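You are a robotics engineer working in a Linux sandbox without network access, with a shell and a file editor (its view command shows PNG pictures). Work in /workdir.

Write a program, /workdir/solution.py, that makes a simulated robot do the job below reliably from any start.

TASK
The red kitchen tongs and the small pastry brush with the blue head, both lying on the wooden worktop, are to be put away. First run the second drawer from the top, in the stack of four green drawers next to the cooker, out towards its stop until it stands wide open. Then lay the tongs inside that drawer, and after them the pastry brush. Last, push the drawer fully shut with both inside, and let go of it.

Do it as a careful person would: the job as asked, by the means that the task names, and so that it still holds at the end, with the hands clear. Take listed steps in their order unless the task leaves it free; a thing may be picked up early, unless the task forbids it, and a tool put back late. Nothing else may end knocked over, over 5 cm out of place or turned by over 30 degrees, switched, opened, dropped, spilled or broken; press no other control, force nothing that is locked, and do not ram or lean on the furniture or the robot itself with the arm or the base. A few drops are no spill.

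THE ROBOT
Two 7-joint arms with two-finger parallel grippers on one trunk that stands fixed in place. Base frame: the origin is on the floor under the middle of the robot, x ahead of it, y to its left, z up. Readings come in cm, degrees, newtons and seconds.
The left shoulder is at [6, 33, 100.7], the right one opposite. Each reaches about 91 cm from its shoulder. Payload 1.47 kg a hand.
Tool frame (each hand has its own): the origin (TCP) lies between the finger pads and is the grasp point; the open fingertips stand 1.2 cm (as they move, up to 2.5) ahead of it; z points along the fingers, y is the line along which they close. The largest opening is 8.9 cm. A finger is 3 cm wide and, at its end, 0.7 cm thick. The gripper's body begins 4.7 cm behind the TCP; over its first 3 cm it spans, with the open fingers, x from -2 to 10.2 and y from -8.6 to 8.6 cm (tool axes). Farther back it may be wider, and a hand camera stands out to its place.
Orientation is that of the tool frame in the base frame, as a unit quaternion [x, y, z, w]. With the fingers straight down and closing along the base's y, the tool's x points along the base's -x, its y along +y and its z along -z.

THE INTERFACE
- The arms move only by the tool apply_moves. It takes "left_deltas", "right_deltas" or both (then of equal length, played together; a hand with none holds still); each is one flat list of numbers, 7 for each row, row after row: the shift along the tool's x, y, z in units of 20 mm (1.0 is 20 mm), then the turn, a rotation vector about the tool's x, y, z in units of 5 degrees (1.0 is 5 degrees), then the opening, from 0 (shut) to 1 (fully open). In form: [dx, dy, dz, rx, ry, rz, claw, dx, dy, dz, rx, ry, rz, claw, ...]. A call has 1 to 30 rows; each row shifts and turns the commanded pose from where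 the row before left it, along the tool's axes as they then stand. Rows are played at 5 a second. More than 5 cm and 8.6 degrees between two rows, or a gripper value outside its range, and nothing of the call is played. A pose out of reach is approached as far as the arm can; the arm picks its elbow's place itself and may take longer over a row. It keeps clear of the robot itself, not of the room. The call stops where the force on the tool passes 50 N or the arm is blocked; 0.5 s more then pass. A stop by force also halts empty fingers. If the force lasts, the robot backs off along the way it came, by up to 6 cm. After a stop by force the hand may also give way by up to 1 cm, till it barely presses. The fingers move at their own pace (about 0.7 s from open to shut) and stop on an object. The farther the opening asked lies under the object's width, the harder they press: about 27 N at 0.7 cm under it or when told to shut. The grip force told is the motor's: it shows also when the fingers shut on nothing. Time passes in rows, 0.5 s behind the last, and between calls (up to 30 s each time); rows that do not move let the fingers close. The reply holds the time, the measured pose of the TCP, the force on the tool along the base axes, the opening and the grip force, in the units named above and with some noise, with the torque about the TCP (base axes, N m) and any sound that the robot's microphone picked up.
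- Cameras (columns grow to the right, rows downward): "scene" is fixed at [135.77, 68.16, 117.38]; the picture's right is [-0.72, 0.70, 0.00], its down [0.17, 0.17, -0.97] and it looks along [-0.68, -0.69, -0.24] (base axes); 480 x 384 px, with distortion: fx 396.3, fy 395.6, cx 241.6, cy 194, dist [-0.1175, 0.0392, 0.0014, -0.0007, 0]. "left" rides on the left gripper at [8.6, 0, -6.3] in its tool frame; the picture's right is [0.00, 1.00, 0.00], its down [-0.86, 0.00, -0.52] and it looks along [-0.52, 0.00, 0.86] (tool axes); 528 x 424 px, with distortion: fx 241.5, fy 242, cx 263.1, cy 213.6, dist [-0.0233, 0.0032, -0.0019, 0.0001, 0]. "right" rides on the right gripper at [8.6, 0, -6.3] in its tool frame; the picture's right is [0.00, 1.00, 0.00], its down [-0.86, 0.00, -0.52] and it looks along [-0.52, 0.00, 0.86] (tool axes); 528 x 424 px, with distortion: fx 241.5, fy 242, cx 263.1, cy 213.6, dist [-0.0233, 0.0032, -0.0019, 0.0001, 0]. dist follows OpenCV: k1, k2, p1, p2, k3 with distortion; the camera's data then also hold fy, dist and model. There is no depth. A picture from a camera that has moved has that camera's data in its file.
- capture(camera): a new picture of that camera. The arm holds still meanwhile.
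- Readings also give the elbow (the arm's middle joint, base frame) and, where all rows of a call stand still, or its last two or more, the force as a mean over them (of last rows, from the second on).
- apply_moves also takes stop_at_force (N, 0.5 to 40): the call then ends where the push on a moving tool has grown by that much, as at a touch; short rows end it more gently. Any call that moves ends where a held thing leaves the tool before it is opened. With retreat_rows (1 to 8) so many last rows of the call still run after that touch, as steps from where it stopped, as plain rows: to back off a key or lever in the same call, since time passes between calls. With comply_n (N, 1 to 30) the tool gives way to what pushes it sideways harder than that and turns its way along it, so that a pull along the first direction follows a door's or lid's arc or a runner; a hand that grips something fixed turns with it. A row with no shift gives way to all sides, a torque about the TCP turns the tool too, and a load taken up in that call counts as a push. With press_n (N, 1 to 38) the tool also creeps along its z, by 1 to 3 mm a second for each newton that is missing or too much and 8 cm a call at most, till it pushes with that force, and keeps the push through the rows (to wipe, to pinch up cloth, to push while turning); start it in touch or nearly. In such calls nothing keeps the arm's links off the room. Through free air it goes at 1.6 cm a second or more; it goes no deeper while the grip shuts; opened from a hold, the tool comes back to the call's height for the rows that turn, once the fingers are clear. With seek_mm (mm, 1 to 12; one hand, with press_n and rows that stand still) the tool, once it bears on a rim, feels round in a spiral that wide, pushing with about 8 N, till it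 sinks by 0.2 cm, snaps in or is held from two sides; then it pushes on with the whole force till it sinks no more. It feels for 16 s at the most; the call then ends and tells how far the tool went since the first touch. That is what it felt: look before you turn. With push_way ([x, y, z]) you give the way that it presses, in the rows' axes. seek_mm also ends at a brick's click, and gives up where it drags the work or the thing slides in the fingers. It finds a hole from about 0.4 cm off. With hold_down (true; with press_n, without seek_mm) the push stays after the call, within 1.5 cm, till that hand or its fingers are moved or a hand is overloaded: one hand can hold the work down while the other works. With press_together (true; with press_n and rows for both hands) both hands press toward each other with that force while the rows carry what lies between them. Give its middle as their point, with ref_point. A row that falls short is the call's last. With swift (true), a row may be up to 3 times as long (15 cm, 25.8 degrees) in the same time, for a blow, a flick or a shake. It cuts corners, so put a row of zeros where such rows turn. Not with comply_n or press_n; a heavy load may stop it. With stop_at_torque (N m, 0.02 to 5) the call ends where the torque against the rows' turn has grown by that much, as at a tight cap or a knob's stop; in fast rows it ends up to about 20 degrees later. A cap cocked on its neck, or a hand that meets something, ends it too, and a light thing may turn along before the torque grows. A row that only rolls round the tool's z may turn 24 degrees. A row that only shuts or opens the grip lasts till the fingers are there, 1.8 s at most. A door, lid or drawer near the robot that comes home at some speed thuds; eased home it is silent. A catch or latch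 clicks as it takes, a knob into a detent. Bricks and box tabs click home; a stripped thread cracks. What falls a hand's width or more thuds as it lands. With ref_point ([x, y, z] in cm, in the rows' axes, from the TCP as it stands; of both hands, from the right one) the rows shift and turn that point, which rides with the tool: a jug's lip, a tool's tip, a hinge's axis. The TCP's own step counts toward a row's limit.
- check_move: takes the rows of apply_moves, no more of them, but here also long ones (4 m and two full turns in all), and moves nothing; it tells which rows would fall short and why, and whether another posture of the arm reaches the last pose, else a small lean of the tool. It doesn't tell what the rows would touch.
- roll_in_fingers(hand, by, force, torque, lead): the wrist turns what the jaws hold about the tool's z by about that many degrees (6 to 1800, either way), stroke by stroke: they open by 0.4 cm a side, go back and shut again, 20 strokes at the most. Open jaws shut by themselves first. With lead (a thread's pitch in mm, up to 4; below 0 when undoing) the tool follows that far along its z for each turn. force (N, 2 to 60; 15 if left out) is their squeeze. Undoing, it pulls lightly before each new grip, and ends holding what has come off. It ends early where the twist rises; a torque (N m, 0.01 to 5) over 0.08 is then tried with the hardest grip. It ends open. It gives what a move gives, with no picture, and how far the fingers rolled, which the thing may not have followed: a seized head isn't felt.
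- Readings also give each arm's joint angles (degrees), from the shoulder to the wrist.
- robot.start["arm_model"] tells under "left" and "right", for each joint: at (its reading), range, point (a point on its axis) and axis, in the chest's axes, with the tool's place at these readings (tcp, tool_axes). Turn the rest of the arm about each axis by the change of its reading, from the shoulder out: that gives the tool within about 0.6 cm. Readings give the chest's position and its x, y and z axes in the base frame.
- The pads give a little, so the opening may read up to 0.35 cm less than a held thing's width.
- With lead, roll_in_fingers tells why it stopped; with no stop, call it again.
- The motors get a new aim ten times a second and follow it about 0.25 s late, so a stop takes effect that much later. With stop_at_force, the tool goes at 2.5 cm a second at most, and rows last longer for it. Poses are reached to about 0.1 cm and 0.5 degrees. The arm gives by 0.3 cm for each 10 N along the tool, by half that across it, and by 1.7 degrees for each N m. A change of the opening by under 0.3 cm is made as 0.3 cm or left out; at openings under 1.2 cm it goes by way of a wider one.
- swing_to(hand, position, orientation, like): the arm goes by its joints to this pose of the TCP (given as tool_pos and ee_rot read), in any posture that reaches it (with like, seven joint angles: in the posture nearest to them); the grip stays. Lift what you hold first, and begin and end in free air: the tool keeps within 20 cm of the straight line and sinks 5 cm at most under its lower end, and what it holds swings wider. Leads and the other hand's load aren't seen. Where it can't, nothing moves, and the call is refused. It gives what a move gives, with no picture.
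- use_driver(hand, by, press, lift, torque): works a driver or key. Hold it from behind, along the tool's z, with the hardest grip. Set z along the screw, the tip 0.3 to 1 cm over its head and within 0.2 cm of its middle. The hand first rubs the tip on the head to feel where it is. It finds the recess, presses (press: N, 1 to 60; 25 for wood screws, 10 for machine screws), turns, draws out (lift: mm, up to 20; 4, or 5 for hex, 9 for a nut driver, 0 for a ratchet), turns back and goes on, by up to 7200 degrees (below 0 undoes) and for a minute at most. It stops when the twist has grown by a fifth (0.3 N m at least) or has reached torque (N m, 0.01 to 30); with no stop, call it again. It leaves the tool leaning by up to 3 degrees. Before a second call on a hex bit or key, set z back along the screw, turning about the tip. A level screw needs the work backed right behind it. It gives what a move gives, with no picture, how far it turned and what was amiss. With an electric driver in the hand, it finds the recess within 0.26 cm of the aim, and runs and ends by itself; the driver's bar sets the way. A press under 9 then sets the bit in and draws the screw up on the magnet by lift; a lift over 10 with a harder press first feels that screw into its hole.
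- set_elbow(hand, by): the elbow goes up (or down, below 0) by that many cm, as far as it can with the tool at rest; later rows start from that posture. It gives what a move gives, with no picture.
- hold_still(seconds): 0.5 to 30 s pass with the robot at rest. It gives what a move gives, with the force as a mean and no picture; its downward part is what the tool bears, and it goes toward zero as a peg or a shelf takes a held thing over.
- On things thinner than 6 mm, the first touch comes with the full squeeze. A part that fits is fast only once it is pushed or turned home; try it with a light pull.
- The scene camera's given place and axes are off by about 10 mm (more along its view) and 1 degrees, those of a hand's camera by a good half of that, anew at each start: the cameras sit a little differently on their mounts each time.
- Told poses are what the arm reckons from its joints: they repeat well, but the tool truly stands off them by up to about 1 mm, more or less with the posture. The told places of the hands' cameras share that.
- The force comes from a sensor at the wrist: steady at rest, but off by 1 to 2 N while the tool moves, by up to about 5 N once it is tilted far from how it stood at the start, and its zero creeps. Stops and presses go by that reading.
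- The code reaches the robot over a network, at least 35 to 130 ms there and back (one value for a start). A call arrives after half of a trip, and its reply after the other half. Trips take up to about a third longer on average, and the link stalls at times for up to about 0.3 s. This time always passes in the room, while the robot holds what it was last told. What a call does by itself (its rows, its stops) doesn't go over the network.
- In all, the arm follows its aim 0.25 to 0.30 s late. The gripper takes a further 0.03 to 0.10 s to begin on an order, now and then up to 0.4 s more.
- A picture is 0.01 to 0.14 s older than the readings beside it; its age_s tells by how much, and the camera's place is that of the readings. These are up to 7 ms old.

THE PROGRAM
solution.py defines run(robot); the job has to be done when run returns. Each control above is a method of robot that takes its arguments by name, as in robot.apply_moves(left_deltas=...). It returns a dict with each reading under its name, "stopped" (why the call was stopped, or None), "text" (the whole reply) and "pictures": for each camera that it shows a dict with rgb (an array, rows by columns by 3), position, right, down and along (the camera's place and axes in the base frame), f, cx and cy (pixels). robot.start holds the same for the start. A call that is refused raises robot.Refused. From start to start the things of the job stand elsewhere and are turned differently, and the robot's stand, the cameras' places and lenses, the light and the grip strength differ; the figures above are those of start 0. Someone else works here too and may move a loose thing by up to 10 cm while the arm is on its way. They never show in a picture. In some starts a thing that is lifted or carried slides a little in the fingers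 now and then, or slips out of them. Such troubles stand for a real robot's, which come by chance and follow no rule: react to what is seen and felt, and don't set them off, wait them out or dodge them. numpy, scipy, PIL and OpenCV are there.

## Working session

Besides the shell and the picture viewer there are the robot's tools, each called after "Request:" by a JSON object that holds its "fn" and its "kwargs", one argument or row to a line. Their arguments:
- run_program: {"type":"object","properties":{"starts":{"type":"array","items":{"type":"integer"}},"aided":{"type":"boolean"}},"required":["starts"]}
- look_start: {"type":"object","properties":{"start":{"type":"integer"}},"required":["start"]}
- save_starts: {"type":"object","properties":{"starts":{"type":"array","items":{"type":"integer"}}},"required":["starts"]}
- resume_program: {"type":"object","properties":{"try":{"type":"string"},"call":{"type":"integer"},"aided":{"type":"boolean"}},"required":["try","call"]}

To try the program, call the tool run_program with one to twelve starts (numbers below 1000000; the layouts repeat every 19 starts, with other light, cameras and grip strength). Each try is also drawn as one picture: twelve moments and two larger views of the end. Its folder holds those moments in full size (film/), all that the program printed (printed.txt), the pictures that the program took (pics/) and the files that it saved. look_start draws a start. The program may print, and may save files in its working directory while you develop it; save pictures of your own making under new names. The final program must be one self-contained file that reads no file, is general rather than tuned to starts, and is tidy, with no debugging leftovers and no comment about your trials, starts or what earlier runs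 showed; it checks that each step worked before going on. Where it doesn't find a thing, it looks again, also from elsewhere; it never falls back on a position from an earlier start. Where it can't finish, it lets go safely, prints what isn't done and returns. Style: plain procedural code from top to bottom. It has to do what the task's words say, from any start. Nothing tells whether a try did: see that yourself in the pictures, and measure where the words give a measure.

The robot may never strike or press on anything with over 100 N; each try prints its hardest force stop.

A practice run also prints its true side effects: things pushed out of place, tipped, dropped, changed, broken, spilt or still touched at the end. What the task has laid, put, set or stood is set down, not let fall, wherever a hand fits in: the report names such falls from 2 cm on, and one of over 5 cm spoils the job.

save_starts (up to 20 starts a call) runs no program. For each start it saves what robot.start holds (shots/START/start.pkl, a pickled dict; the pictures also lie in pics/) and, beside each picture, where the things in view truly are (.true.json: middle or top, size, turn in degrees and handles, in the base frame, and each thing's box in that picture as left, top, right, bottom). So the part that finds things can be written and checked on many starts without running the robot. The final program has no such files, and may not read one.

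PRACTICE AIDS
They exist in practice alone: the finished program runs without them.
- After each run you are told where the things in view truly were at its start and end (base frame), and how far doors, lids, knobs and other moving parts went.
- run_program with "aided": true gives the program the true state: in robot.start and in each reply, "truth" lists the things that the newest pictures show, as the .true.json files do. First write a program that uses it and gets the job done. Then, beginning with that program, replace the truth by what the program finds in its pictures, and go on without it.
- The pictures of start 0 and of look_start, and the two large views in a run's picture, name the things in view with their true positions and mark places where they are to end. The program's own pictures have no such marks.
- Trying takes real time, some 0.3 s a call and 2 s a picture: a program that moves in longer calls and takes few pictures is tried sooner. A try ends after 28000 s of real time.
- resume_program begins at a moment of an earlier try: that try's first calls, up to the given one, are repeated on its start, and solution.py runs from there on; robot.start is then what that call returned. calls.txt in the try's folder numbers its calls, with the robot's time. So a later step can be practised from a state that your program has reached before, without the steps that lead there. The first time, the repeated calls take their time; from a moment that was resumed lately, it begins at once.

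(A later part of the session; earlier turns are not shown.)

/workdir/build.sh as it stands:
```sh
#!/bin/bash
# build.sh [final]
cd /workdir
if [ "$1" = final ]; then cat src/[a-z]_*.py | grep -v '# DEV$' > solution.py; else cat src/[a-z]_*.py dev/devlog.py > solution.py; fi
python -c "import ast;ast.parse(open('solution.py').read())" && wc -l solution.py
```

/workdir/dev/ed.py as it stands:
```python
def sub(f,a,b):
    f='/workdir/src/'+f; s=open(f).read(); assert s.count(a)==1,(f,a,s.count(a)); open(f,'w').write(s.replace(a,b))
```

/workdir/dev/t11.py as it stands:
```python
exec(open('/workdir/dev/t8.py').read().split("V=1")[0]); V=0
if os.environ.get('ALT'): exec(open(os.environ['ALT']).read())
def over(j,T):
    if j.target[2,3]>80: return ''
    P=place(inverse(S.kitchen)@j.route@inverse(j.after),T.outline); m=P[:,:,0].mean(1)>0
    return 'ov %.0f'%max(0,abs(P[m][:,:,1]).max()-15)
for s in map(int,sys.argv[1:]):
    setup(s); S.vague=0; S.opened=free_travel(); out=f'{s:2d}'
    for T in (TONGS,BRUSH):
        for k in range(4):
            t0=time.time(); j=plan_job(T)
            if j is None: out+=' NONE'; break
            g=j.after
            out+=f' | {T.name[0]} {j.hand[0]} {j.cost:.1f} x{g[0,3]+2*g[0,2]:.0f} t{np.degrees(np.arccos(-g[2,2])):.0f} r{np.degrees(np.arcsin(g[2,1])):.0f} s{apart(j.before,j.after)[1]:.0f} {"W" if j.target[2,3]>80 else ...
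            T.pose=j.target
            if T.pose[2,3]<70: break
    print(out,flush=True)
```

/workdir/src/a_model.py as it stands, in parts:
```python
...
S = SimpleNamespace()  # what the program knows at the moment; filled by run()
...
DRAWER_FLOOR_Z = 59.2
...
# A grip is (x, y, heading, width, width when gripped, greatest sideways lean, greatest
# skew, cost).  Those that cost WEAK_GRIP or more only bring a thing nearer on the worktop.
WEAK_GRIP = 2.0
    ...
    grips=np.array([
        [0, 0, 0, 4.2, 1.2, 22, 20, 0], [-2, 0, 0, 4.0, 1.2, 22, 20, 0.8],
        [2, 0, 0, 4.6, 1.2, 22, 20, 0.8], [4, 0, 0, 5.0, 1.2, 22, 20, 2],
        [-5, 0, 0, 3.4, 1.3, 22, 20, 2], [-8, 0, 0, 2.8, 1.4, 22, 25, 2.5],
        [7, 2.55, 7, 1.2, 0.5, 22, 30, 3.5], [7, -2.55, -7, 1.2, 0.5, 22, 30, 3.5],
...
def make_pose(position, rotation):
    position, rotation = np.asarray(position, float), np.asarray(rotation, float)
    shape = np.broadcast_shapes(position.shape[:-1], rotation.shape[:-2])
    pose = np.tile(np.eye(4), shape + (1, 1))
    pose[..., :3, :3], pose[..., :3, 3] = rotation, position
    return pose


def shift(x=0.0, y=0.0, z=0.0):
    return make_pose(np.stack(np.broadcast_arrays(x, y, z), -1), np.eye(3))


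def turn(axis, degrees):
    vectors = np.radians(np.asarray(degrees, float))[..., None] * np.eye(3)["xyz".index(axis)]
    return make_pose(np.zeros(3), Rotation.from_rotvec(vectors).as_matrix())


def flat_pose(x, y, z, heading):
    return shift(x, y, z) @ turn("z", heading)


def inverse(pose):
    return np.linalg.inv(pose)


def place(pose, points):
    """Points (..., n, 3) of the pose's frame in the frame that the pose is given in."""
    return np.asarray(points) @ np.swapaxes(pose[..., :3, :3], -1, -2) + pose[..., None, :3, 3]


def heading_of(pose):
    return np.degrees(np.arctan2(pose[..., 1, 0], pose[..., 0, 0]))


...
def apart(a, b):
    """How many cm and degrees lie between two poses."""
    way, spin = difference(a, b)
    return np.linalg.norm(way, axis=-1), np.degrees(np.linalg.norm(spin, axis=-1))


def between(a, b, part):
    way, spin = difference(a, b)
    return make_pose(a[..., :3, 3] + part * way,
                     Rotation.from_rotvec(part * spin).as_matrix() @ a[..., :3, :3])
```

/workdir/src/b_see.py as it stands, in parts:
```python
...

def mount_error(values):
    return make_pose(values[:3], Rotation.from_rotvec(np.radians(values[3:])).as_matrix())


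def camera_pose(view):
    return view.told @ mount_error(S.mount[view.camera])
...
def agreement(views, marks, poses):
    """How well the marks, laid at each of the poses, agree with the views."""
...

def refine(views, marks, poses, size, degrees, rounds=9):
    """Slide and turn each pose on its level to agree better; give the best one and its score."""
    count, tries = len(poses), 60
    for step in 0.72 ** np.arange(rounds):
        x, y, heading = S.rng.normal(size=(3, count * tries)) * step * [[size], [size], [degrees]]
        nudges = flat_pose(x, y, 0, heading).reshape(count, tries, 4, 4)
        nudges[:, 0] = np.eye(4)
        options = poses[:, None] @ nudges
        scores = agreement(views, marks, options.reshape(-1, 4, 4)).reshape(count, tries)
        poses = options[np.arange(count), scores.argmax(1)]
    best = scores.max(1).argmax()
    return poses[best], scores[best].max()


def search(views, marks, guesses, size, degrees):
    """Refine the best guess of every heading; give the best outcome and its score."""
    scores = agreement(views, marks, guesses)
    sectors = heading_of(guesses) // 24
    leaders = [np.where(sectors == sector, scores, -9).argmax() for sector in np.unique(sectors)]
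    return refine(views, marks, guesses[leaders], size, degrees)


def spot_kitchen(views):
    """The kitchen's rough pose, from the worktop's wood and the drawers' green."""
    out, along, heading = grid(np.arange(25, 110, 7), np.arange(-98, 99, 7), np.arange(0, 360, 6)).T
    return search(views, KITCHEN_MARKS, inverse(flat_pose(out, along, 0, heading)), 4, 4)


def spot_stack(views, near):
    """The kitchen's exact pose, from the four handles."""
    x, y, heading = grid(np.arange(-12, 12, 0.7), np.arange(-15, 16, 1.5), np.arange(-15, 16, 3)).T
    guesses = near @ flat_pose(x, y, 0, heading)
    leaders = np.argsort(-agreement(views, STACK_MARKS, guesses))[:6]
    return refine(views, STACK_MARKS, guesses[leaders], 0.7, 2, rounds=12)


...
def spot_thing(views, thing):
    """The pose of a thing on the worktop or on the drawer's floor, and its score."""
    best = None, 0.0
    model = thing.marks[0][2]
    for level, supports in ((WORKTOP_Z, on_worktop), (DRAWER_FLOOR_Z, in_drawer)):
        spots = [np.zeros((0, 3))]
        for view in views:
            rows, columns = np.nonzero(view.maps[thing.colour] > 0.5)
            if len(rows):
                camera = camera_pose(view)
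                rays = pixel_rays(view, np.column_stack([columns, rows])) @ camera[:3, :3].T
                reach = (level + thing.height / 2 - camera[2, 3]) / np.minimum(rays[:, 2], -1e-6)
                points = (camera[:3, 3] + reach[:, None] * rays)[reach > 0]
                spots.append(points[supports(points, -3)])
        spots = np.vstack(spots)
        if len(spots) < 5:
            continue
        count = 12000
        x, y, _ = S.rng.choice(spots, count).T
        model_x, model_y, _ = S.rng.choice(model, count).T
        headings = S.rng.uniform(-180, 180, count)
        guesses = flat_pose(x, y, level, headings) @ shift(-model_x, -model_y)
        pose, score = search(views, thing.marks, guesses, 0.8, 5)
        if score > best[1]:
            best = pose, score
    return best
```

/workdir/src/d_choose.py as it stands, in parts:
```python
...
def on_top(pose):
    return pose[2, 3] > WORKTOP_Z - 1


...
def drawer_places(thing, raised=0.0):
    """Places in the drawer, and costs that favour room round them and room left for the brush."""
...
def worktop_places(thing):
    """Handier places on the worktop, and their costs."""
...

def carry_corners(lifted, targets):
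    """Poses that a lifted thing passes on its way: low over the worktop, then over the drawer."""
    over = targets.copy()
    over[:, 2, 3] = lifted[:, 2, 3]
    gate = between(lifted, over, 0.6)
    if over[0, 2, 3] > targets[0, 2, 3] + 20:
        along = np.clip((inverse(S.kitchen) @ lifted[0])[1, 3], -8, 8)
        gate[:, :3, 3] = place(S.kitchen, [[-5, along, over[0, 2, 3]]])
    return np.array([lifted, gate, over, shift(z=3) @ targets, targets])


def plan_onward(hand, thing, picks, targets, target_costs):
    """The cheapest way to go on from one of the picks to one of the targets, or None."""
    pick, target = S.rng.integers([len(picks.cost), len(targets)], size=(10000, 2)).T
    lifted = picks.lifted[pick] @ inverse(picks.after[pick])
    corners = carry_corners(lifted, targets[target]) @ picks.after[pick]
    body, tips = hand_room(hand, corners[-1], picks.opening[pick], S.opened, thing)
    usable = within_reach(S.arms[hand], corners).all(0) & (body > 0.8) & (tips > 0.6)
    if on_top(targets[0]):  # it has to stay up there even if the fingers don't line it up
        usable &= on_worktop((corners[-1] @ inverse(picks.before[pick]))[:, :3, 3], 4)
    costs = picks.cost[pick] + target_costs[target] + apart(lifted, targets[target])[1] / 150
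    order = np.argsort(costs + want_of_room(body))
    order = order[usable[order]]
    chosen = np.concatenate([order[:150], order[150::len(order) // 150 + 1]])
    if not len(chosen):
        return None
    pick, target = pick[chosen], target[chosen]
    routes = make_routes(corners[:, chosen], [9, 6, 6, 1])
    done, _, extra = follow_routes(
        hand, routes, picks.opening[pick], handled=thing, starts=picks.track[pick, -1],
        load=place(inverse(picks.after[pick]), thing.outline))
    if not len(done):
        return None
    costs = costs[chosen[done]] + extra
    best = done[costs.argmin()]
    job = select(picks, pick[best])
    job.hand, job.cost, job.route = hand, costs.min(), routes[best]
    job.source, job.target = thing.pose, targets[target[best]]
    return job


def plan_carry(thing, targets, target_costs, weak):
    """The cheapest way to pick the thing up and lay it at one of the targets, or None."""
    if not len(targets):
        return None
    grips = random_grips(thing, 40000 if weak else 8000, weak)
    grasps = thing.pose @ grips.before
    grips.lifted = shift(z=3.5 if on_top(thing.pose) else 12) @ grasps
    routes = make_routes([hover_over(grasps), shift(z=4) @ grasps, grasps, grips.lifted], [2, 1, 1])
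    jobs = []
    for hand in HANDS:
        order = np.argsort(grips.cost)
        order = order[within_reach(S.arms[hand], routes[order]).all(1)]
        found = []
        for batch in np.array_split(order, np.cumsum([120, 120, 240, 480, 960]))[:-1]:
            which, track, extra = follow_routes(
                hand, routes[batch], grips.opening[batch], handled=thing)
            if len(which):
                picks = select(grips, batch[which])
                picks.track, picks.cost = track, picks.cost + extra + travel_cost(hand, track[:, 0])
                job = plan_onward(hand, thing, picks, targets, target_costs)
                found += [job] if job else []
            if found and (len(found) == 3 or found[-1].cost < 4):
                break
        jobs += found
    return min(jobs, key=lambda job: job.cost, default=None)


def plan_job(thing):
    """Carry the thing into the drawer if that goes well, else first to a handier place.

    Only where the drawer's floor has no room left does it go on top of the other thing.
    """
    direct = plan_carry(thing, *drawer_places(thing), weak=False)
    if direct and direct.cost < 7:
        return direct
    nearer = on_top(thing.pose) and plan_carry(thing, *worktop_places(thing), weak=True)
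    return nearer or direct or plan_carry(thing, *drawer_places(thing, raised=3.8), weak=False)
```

```bash
cd /workdir && cp -r src src_v1 && cat > /tmp/e.py <<'EOF'
exec(open('/workdir/dev/ed.py').read())
# ---- model
sub('a_model.py', '''        [0, 0, 0, 4.2, 1.2, 22, 20, 0], [-2, 0, 0, 4.0, 1.2, 22, 20, 0.8],
        [2, 0, 0, 4.6, 1.2, 22, 20, 0.8], [4, 0, 0, 5.0, 1.2, 22, 20, 2],
        [-5, 0, 0, 3.4, 1.3, 22, 20, 2], [-8, 0, 0, 2.8, 1.4, 22, 25, 2.5],''',
'''        [0, 0, 0, 4.2, 1.2, 22, 10, 0], [-2, 0, 0, 4.0, 1.2, 22, 10, 0.8],
        [2, 0, 0, 4.6, 1.2, 22, 10, 0.8], [4, 0, 0, 5.0, 1.2, 22, 10, 2],
        [-5, 0, 0, 3.4, 1.3, 22, 15, 2], [-8, 0, 0, 2.8, 1.4, 22, 25, 2.5],''')
sub('a_model.py', '''def inverse(pose):''', '''def nudge(values):
    """The pose for three shifts and a rotation vector in degrees."""
    return make_pose(values[..., :3], Rotation.from_rotvec(np.radians(values[..., 3:])).as_matrix())


def inverse(pose):''')
# ---- seeing
sub('b_see.py', '''def mount_error(values):
    return make_pose(values[:3], Rotation.from_rotvec(np.radians(values[3:])).as_matrix())


''', '')
s=open('/workdir/src/b_see.py').read().replace('mount_error(','nudge('); open('/workdir/src/b_see.py','w').write(s)
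sub('b_see.py', '''def refine(views, marks, poses, size, degrees, rounds=9):
    """Slide and turn each pose on its level to agree better; give the best one and its score."""
    count, tries = len(poses), 60
    for step in 0.72 ** np.arange(rounds):
        x, y, heading = S.rng.normal(size=(3, count * tries)) * step * [[size], [size], [degrees]]
        nudges = flat_pose(x, y, 0, heading).reshape(count, tries, 4, 4)
''', '''def sliding(cm, degrees, rounds=9):
    """Ever smaller spreads of nudges that keep a pose on its level."""
    return np.outer(0.72 ** np.arange(rounds), [cm, cm, 0, 0, 0, degrees])


def refine(views, marks, poses, spreads):
    """Nudge each pose so that it agrees better; give the best one and its score."""
    count, tries = len(poses), 60
    for spread in spreads:
        nudges = nudge(spread * S.rng.normal(size=(count * tries, 6))).reshape(count, tries, 4, 4)
''')
sub('b_see.py', 'def search(views, marks, guesses, size, degrees):', 'def search(views, marks, guesses, spreads):')
sub('b_see.py', 'return refine(views, marks, guesses[leaders], size, degrees)', 'return refine(views, marks, guesses[leaders], spreads)')
sub('b_see.py', 'inverse(flat_pose(out, along, 0, heading)), 4, 4)', 'inverse(flat_pose(out, along, 0, heading)), sliding(4, 4))')
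sub('b_see.py', 'guesses[leaders], 0.7, 2, rounds=12)', 'guesses[leaders], sliding(0.7, 2, rounds=12))')
sub('b_see.py', 'search(views, thing.marks, guesses, 0.8, 5)', 'search(views, thing.marks, guesses, sliding(0.8, 5))')
open('/workdir/src/b_see.py','a').write('''

def spot_tilted(views, thing):
    """The pose of a thing that lies anyhow in the drawer, less its roll, and its score."""
    colour, _, model = thing.marks[0]
    spots = S.kitchen @ shift(*S.rng.uniform([-10, -25, DRAWER_FLOOR_Z], [40, 25, 72], (200000, 3)).T)
    spots = spots[np.argsort(-agreement(views, [(colour, 1, np.zeros((1, 3)))], spots))[:100]]
    count = 40000
    heading, pitch, roll = S.rng.uniform([-180, -35, -100], [180, 35, 100], (count, 3)).T
    guesses = (S.rng.choice(spots, count) @ turn("z", heading) @ turn("y", pitch) @ turn("x", roll)
               @ shift(*-S.rng.choice(model, count).T))
    spreads = np.outer(0.88 ** np.arange(24), [1.2, 0.6, 0.6, 15, 4, 4])
    pose, score = search(views, thing.marks, guesses, spreads)
    roll, middle = np.degrees(np.arctan2(pose[2, 1], pose[2, 2])), shift(z=thing.height / 2)
    return pose @ middle @ turn("x", -roll) @ inverse(middle), score
''')
# ---- planning
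sub('d_choose.py', '''def carry_corners(lifted, targets):
    """Poses that a lifted thing passes on its way: low over the worktop, then over the drawer."""
    over = targets.copy()
    over[:, 2, 3] = lifted[:, 2, 3]
    gate = between(lifted, over, 0.6)
    if over[0, 2, 3] > targets[0, 2, 3] + 20:
        along = np.clip((inverse(S.kitchen) @ lifted[0])[1, 3], -8, 8)
        gate[:, :3, 3] = place(S.kitchen, [[-5, along, over[0, 2, 3]]])
    return np.array([lifted, gate, over, shift(z=3) @ targets, targets])
''', '''def carry_corners(thing, lifted, targets):
    """Poses that a lifted thing passes on its way to each of the targets, and the ways' costs.

    It leaves the worktop over the drawer's middle, and best side-on: a thing that
    falls with one end still over the worktop would tumble.
    """
    over = targets.copy()
    over[:, 2, 3] = lifted[:, 2, 3]
    gates, costs = [between(lifted, over, part) for part in (0.4, 0.6)], 0.0
    if on_top(lifted[0]) and not on_top(targets[0]):
        headings = np.where(S.rng.random(len(over)) < 0.3, heading_of(inverse(S.kitchen) @ gates[1]),
                            S.rng.choice([-90, 90], len(over)))
        centred = shift(-thing.outline[:, 0].mean())
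        gates = [S.kitchen @ flat_pose(out, 0, over[0, 2, 3], headings) @ centred for out in (-5, 6)]
        costs = 2 * abs(np.cos(np.radians(headings)))
    corners = np.array([lifted, *gates, over, shift(z=3) @ targets, targets])
    return corners, costs + sum(apart(a, b)[1] for a, b in zip(corners, corners[1:4])) / 150
''')
sub('d_choose.py', '''    corners = carry_corners(lifted, targets[target]) @ picks.after[pick]
''', '''    corners, costs = carry_corners(thing, lifted, targets[target])
    corners = corners @ picks.after[pick]
''')
sub('d_choose.py', '''    costs = picks.cost[pick] + target_costs[target] + apart(lifted, targets[target])[1] / 150
''', '''    costs += picks.cost[pick] + target_costs[target]
''')
sub('d_choose.py', '[9, 6, 6, 1]', '[9, 2, 6, 6, 1]')
sub('d_choose.py', '''    if direct and direct.cost < 7:
        return direct
    nearer = on_top(thing.pose) and plan_carry(thing, *worktop_places(thing), weak=True)
''', '''    if direct and direct.cost < 8:
        return direct
    handier = worktop_places(thing) if on_top(thing.pose) else drawer_places(thing)
    nearer = plan_carry(thing, *handier, weak=True)
''')
sub('d_choose.py', 'found[-1].cost < 4)', 'found[-1].cost < 4.5)')
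sub('a_model.py', 'only bring a thing nearer on the worktop.', 'only move a thing on the level it lies on.')
EOF
python /tmp/e.py && ./build.sh && cat dev/off.py | head -30; grep -n "^    return pose\[2, 3\] > WORKTOP" src/*.py; time (seq 0 18 | OMP_NUM_THREADS=1 xargs -P2 -n1 python dev/t11.py)
```

```text
1393 solution.py
import sys,time,glob,os,json; sys.path.insert(0,'/workdir/dev'); sys.path.insert(0,'/workdir')
for f in sorted(glob.glob('/workdir/src/[a-z]_*.py')): exec(compile(open(f).read(),f,'exec'))
from truth import load
from cam import loadpic
np.set_printoptions(precision=2,suppress=True,linewidth=170)
def reset():
    S.rng=np.random.default_rng(0); S.mount={c:np.zeros(6) for c in('left','right','scene')}
    S.views={h:[] for h in HANDS}; S.pairs={h:[] for h in HANDS}; S.doubt={h:.5 for h in HANDS}; S.opened=0.
def true_pose(t):
    if t['name']=='tongs':
        return flat_pose(*t['handles'][0][:2],87.,t['yaw'])@shift(1.75)
    return flat_pose(*t['centre'][:2],87.,t['yaw'])
def err(a,b):
    if a is None: return 'none'
    d=inverse(b)@a; return '%5.1f %5.1f %6.1f'%(d[0,3],d[1,3],heading_of(d))
def draw(view,rgb,marks,pose,sc=1):
    im=cv2.resize(rgb[:,:,::-1],None,fx=sc,fy=sc,interpolation=cv2.INTER_CUBIC)
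    for c,w,P in marks:
        u,v=project(view,place(inverse(camera_pose(view))@pose,P))
        for a,b in zip(u,v): cv2.circle(im,(int((a+.5)*sc),int((b+.5)*sc)),1,(0,255,0) if w>0 else (255,0,255),-1)
    return im
src/d_choose.py:84:    return pose[2, 3] > WORKTOP_Z - 1
 1 | t r 4.6 x0 t19 r19 s2 D ov 0 3s | p r 3.3 x6 t2 r0 s1 D ov 0 1s
 0 | t r 8.0 x12 t32 r-3 s4 W  5s | t r 3.3 x0 t5 r1 s1 D ov 1 1s | p r 3.1 x6 t2 r-0 s1 D ov 0 1s
 2 | t l 4.2 x0 t22 r-13 s8 D ov 1 1s | p r 5.1 x8 t27 r0 s1 D ov 0 4s
 3 | t r 3.7 x0 t19 r-3 s0 D ov 0 1s | p r 2.8 x6 t6 r0 s1 D ov 0 2s
 4 | t r 3.9 x0 t19 r-3 s1 D ov 1 1s | p r 3.7 x6 t14 r0 s0 D ov 0 1s
 5 | t r 3.2 x0 t24 r-3 s1 D ov 1 2s | p r 2.3 x6 t4 r1 s1 D ov 0 1s
 6 | t r 6.5 x0 t44 r-5 s1 D ov 0 2s | p r 3.1 x6 t7 r-0 s2 D ov 0 1s
 7 | t l 4.4 x0 t7 r0 s0 D ov 0 3s | p l 7.1 x6 t31 r3 s9 D ov 0 2s
 8 | t r 2.7 x0 t6 r2 s0 D ov 0 3s | p r 3.2 x6 t6 r1 s1 D ov 0 1s
 9 | t r 3.4 x0 t19 r-3 s2 D ov 1 2s | p r 3.6 x6 t6 r-0 s1 D ov 0 1s
10 | t r 4.2 x0 t20 r-11 s6 D ov 1 1s | p r 2.5 x6 t7 r-1 s1 D ov 0 1s
11 | t l 3.2 x0 t11 r-9 s1 D ov 1 1s | p l 7.7 x8 t34 r-2 s3 D ov 0 1s
12 | t r 2.8 x0 t5 r3 s2 D ov 0 3s | p r 3.1 x6 t23 r0 s2 D ov 0 1s
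13 | t l 2.8 x0 t18 r-7 s1 D ov 0 1s | p l 2.1 x6 t4 r0 s1 D ov 0 1s
14 | t r 7.8 x0 t43 r-7 s7 D ov 0 2s | p r 1.9 x6 t19 r1 s2 D ov 0 1s
16 | t r 3.1 x0 t19 r-3 s1 D ov 1 2s | p r 2.5 x6 t1 r0 s1 D ov 0 1s
15 | t r 5.4 x0 t19 r-3 s1 D ov 0 3s | p r 7.2 x5 t45 r-1 s22 W  3s | p r 3.1 x6 t7 r-1 s3 D ov 0 1s
18 | t r 3.5 x0 t19 r3 s1 D ov 1 1s | p r 3.2 x6 t1 r0 s2 D ov 0 1s
17 | t r 5.1 x0 t33 r-12 s4 D ov 0 3s | p r 2.6 x6 t6 r0 s0 D ov 0 1s
real	0m41.014s
user	1m15.048s
sys	0m4.937s
```

```bash
cd /workdir && wc -l src/*.py && cat src/f_job.py
```

```text
  216 src/a_model.py
  221 src/b_see.py
  263 src/c_plan.py
  228 src/d_choose.py
  124 src/e_move.py
  297 src/f_job.py
 1349 total


# ---------------------------------------------------------------- the job

def begin(robot):
    S.robot, S.now, S.rng = robot, robot.start, np.random.default_rng(1)
    S.arms = {hand: make_arm(robot.start, hand) for hand in HANDS}
    S.aim = {hand: tool_of(hand) for hand in HANDS}
    S.parked = {hand: all_balls(hand, joints_of(hand)) for hand in HANDS}
    S.opening = dict.fromkeys(HANDS, FULL_OPENING)
    S.doubt = dict.fromkeys(HANDS, 0.5)  # about how the cameras sit, in cm or degrees
    S.mount = {camera: np.zeros(6) for camera in ("scene", *HANDS)}
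    S.views, S.pairs, S.looks = ({hand: [] for hand in HANDS} for _ in range(3))
    S.rests, S.busy = {}, None
    S.opened = 0.0
    TONGS.pose = BRUSH.pose = None


def find_kitchen():
    """Find the kitchen roughly from afar, then exactly from the handles of the drawers."""
    views = [take_view(camera, picture) for camera, picture in S.robot.start["pictures"].items()]
    S.kitchen = spot_kitchen(views)[0]
    S.vague = 8.0  # how far the furniture may stand from where it is thought to be
    report_kitchen("start")  # DEV
    for hand in HANDS:
        rest(hand)
    views += [take_view(camera) for camera in ("scene", *HANDS)]
    close = []
    for _ in range(9):
        if not close:
            S.kitchen = spot_kitchen(views)[0]
            report_kitchen("rough")  # DEV
        stack = place(S.kitchen, [[0, 0, 60]])[0]
        view = look_at(stack, [1, 0, 1], 32 if close else 45, [S.busy] if close else HANDS)
        views.append(view)
        pose, score = spot_stack(close + [view], S.kitchen)
        if score > 0.85:
            close.append(view)
            S.kitchen, S.vague = pose, 2.0
        report_kitchen(f"stack {score:.2f} doubt {S.doubt[view.camera]:.2f}")  # DEV
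        if len(close) >= 5 or (len(close) >= 3 and S.doubt[view.camera] < 0.15):
            break
    if len(close) < 2:
        raise Failure("the stack of green drawers was not found")
    S.vague = 0.0
    for thing in (TONGS, BRUSH):
        thing.pose, score = spot_thing(views[:6], thing)
        report_thing(thing, thing.pose, score, "guess")  # DEV


def see_drawer():
    """Look how far the drawer stands open, from elsewhere if the view at hand doesn't tell."""
    for attempt in range(4):
        handle = place(S.kitchen, [[S.opened, 0, HANDLE_Z]])[0]
        view = look_at(handle, [1, 0, 2], 25 + 8 * attempt) if attempt else take_view(S.busy)
        opened, score = spot_drawer([view])
        print(f"   drawer seen at {opened:.1f} score {score:.2f}, felt {S.opened:.1f}")  # DEV
        if score > 0.6 or (score > 0.35 and abs(opened - S.opened) < 0.7):
            S.opened = max(opened, 0.0)
            return
    raise Failure("the drawer's handle was not found")


def holds(hand, widths):
    return widths[0] < width_of(hand) < widths[1]


def slide(hand, first, last, end, unloaded):
    """Move the gripped handle from the first tool pose to the last, giving way to the sides.

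    Where that is an end of the drawer's travel, go on slowly until the end is felt.
    """
    out, start = S.kitchen[:3, 0], S.opened
    sense, give = np.sign(end - start), np.zeros(3)
    beyond = end + sense * (1.5 if end in (0, DRAWER_TRAVEL) else 0)
    reached, stops = start, 0
    while sense * (beyond - reached) > 0.1 and stops < 2:
        left = sense * (end - reached)
        if left < 2.5:
            goal, guard, step = beyond, 14, 0.2
        elif reached < 2.5:  # the drawer's catch is still to be overcome
            goal, guard, step = 3.0, 38, 0.5
        else:
            goal, guard, step = reached + sense * min(8, left - 2), 25, 2.5
        if stops and left > 0.8:
            guard, step = 38, 0.2
        pose = shift(*give) @ between(first, last, (goal - start) / (end - start))
        finished = move(hand, [pose], guard, step)
        if not holds(hand, BAR_WIDTHS):
            return
        S.opened = start + (tool_of(hand) - first)[:3, 3] @ out
        reached, stops = (goal, 0) if finished else (S.opened, stops + 1)
        push = force_on(hand) - unloaded
        give += GIVE * (push - out * (push @ out))


def work_drawer(ends):
    """Take the handle, move the drawer to the first of the ends within reach, and let go."""
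    for end in ends:
        way = plan_slide(S.opened, end)
        if way:
            break
    else:
        return
    hand, route = way.hand, way.route
    travel(hand, way.track[0])
    set_opening(hand, HANDLE_OPENING)
    if move(hand, [route[1]], 6, 0.4):
        unloaded = force_on(hand)
        set_opening(hand, 0.0)
        if holds(hand, BAR_WIDTHS):
            slide(hand, route[1], route[-2], end, unloaded)
        move(hand, [shift(*GIVE * (force_on(hand) - unloaded)) @ S.aim[hand]], 20)
        set_opening(hand, HANDLE_OPENING)
    move(hand, [S.aim[hand] @ shift(z=-5)])
    see_drawer()


def open_drawer():
    widest = free_travel()
    for slack in (1.5, 3, 5, 7):
        ends = widest - np.arange(0, 7, 1.5)
        work_drawer([end for end in ends if end > S.opened + 1])
        if S.opened > max(widest - slack, 0.7 * DRAWER_TRAVEL):
            return
    raise Failure("the drawer did not come out far enough")


def shut_drawer():
    TONGS.pose = BRUSH.pose = None
    for _ in range(5):
        work_drawer([0, 0.5 * S.opened, 0.8 * S.opened])
        if S.opened < 0.5:
            return
    raise Failure("the drawer did not go fully home")


def note_other(view, thing):
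    """Keep track of the other thing as well, so as to stay clear of it."""
    pose, score = spot_thing([view], other_thing(thing))
    if score > 0.75:
        other_thing(thing).pose = pose
        report_thing(other_thing(thing), pose, score, "other")  # DEV


def find_thing(thing):
    """Look where the thing was last seen, and then all over the worktop and the drawer."""
    spots = list(place(S.kitchen, [[-22, 12, 87], [20, 0, 60], [-25, -15, 87], [-22, 40, 87]] * 2))
    likely = thing.pose
    for _ in range(12):
        spot = spots.pop(0) if likely is None else likely[:3, 3]
        view = look_at(spot, UP, 42 if likely is None else 28)
        note_other(view, thing)
        pose, score = spot_thing([view], thing)
        report_thing(thing, pose, score, "find")  # DEV
        if score > 0.6 and np.linalg.norm(pose[:3, 3] - spot) < 13:
            thing.pose = pose
            return
        fresh = score > 0.3 and (likely is None or apart(pose, likely)[0] > 5)
        likely = pose if fresh else None
        if not spots:
            break
    raise Failure(f"the {thing.name} could not be found")


def lies_as_planned(job, thing):
    """Look again from where the hand is; correct the thing's pose and tell if the plan holds."""
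    views = [take_view(job.hand)]
    pose, score = refine(views, thing.marks, thing.pose[None], 0.5, 2)
    rival, rival_score = spot_thing(views, thing)
    report_thing(thing, pose, score, "near")  # DEV
    report_thing(thing, rival, rival_score, "rival")  # DEV
    if rival_score > score + 0.15 or score < 0.3:
        thing.pose = rival if rival_score > 0.3 else thing.pose
        return False
    thing.pose = pose
    cm, degrees = apart(job.source @ job.before, pose @ job.before)
    return cm < 2.0 and degrees < 7


def pick_up(job, thing):
    """Go down on the thing, feel its support and grip it; False if that did not work."""
    hand = job.hand
    travel(hand, job.track[0])
    set_opening(hand, job.opening)
    if not lies_as_planned(job, thing):
        return False
    if move(hand, [shift(z=4) @ thing.pose @ job.before], 8) and lies_as_planned(job, thing):
        grasp = thing.pose @ job.before
        if move(hand, [shift(z=3.5) @ grasp, shift(z=1) @ grasp], 5, 0.5):
            move(hand, [shift(z=-job.spare - 0.9) @ grasp], 4, 0.15)
        early = S.aim[hand][2, 3] + job.spare - grasp[2, 3]
        print(f"   touch early by {early:.2f}")  # DEV
        if early < 1.6:
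            move(hand, [shift(z=job.spare) @ S.aim[hand]], 20)
            set_opening(hand, 0.0)
            ridden_up = (tool_of(hand) - S.aim[hand])[2, 3] > 0.4
            if holds(hand, job.widths) and not ridden_up:
                return True
            set_opening(hand, job.opening)
    back_off(hand)
    return False


def back_off(hand):
    move(hand, [shift(z=4) @ S.aim[hand], hover_over(S.aim[hand])], 15)


def set_down(hand, goal):
    """Lower the load until its support bears it; tell how far above the goal that was."""
    if move(hand, [shift(z=1.5) @ goal], 7):
        move(hand, [shift(z=-4.5) @ goal], 5, 0.15)
    return S.aim[hand][2, 3] - goal[2, 3]


def carry(job, thing):
    """Take the gripped thing to its target and let go; if that is blocked, back (then False)."""
    hand, route, taken_at = job.hand, job.route, S.aim[job.hand]
    lifted = shift(z=route[0, 2, 3] - taken_at[2, 3]) @ taken_at
    move(hand, [lifted], 15)
    arrived = holds(hand, job.widths) and move(hand, route[1:-1])
    if arrived and holds(hand, job.widths):
        arrived = set_down(hand, route[-1]) < 2.0
    lost = not holds(hand, job.widths)
    if lost:
        print(f"The {thing.name} slipped out of the fingers; looking where it lies.")
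        last = S.aim[hand] @ inverse(job.after)
        level = WORKTOP_Z if on_worktop(last[None, :3, 3], 0)[0] else DRAWER_FLOOR_Z
        thing.pose = flat_pose(*last[:2, 3], level, heading_of(last))
    elif arrived:
        thing.pose = job.target
    else:
        print(f"The way was blocked; laying the {thing.name} back.")
        passed = apart(route, S.aim[hand])[0].argmin()
        move(hand, [*route[passed - 1:0:-1], lifted] if passed else [lifted], 20)
        set_down(hand, taken_at)
    set_opening(hand, job.opening)
    back_off(hand)
    return arrived or lost


def lies_in_drawer(thing):
    return not on_top(thing.pose) and in_drawer(place(thing.pose, thing.outline), -1.0).all()


def put_away(thing):
    for _ in range(14):
        find_thing(thing)
        if lies_in_drawer(thing):
            return
        job = plan_job(thing)
        if job is None:
            continue
        report_job(job)  # DEV
        if pick_up(job, thing) and not carry(job, thing):
            see_drawer()
            find_thing(other_thing(thing))
    raise Failure(f"the {thing.name} could not be laid in the drawer")


def let_go():
    """Leave whatever is held on its support and bring the working arm to rest."""
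    hand = S.busy
    if hand is None:
        return
    if S.opening[hand] == 0:
        move(hand, [shift(z=-35) @ S.aim[hand]], 5)
        set_opening(hand, min(width_of(hand) + 3, FULL_OPENING))
        move(hand, [S.aim[hand] @ shift(z=-5)])
    rest(hand)


def run(robot):
    """Do the steps in their order; after a setback, clear the hands and take that step up again."""
    steps = [("find the drawers", find_kitchen),
             ("open the second drawer", open_drawer),
             ("lay the tongs in it", lambda: put_away(TONGS)),
             ("lay the pastry brush in it", lambda: put_away(BRUSH)),
             ("push the drawer shut", shut_drawer)]
    begin(robot)
    dev_begin()  # DEV
    for _ in range(3):
        try:
            while steps:
                print("==", steps[0][0], S.now["time_s"])  # DEV
                steps[0][1]()
                steps.pop(0)
        except (Failure, robot.Refused) as trouble:
            print(f"Could not {steps[0][0]}: {trouble}.")
        try:
            let_go()
        except (Failure, robot.Refused) as trouble:
            print(f"The arm stays where it is: {trouble}.")
        if not steps:
            print("The tongs and the pastry brush are in the drawer, and the drawer is shut.")
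            return
    print("Not done:", ", ".join(name for name, _ in steps))
```

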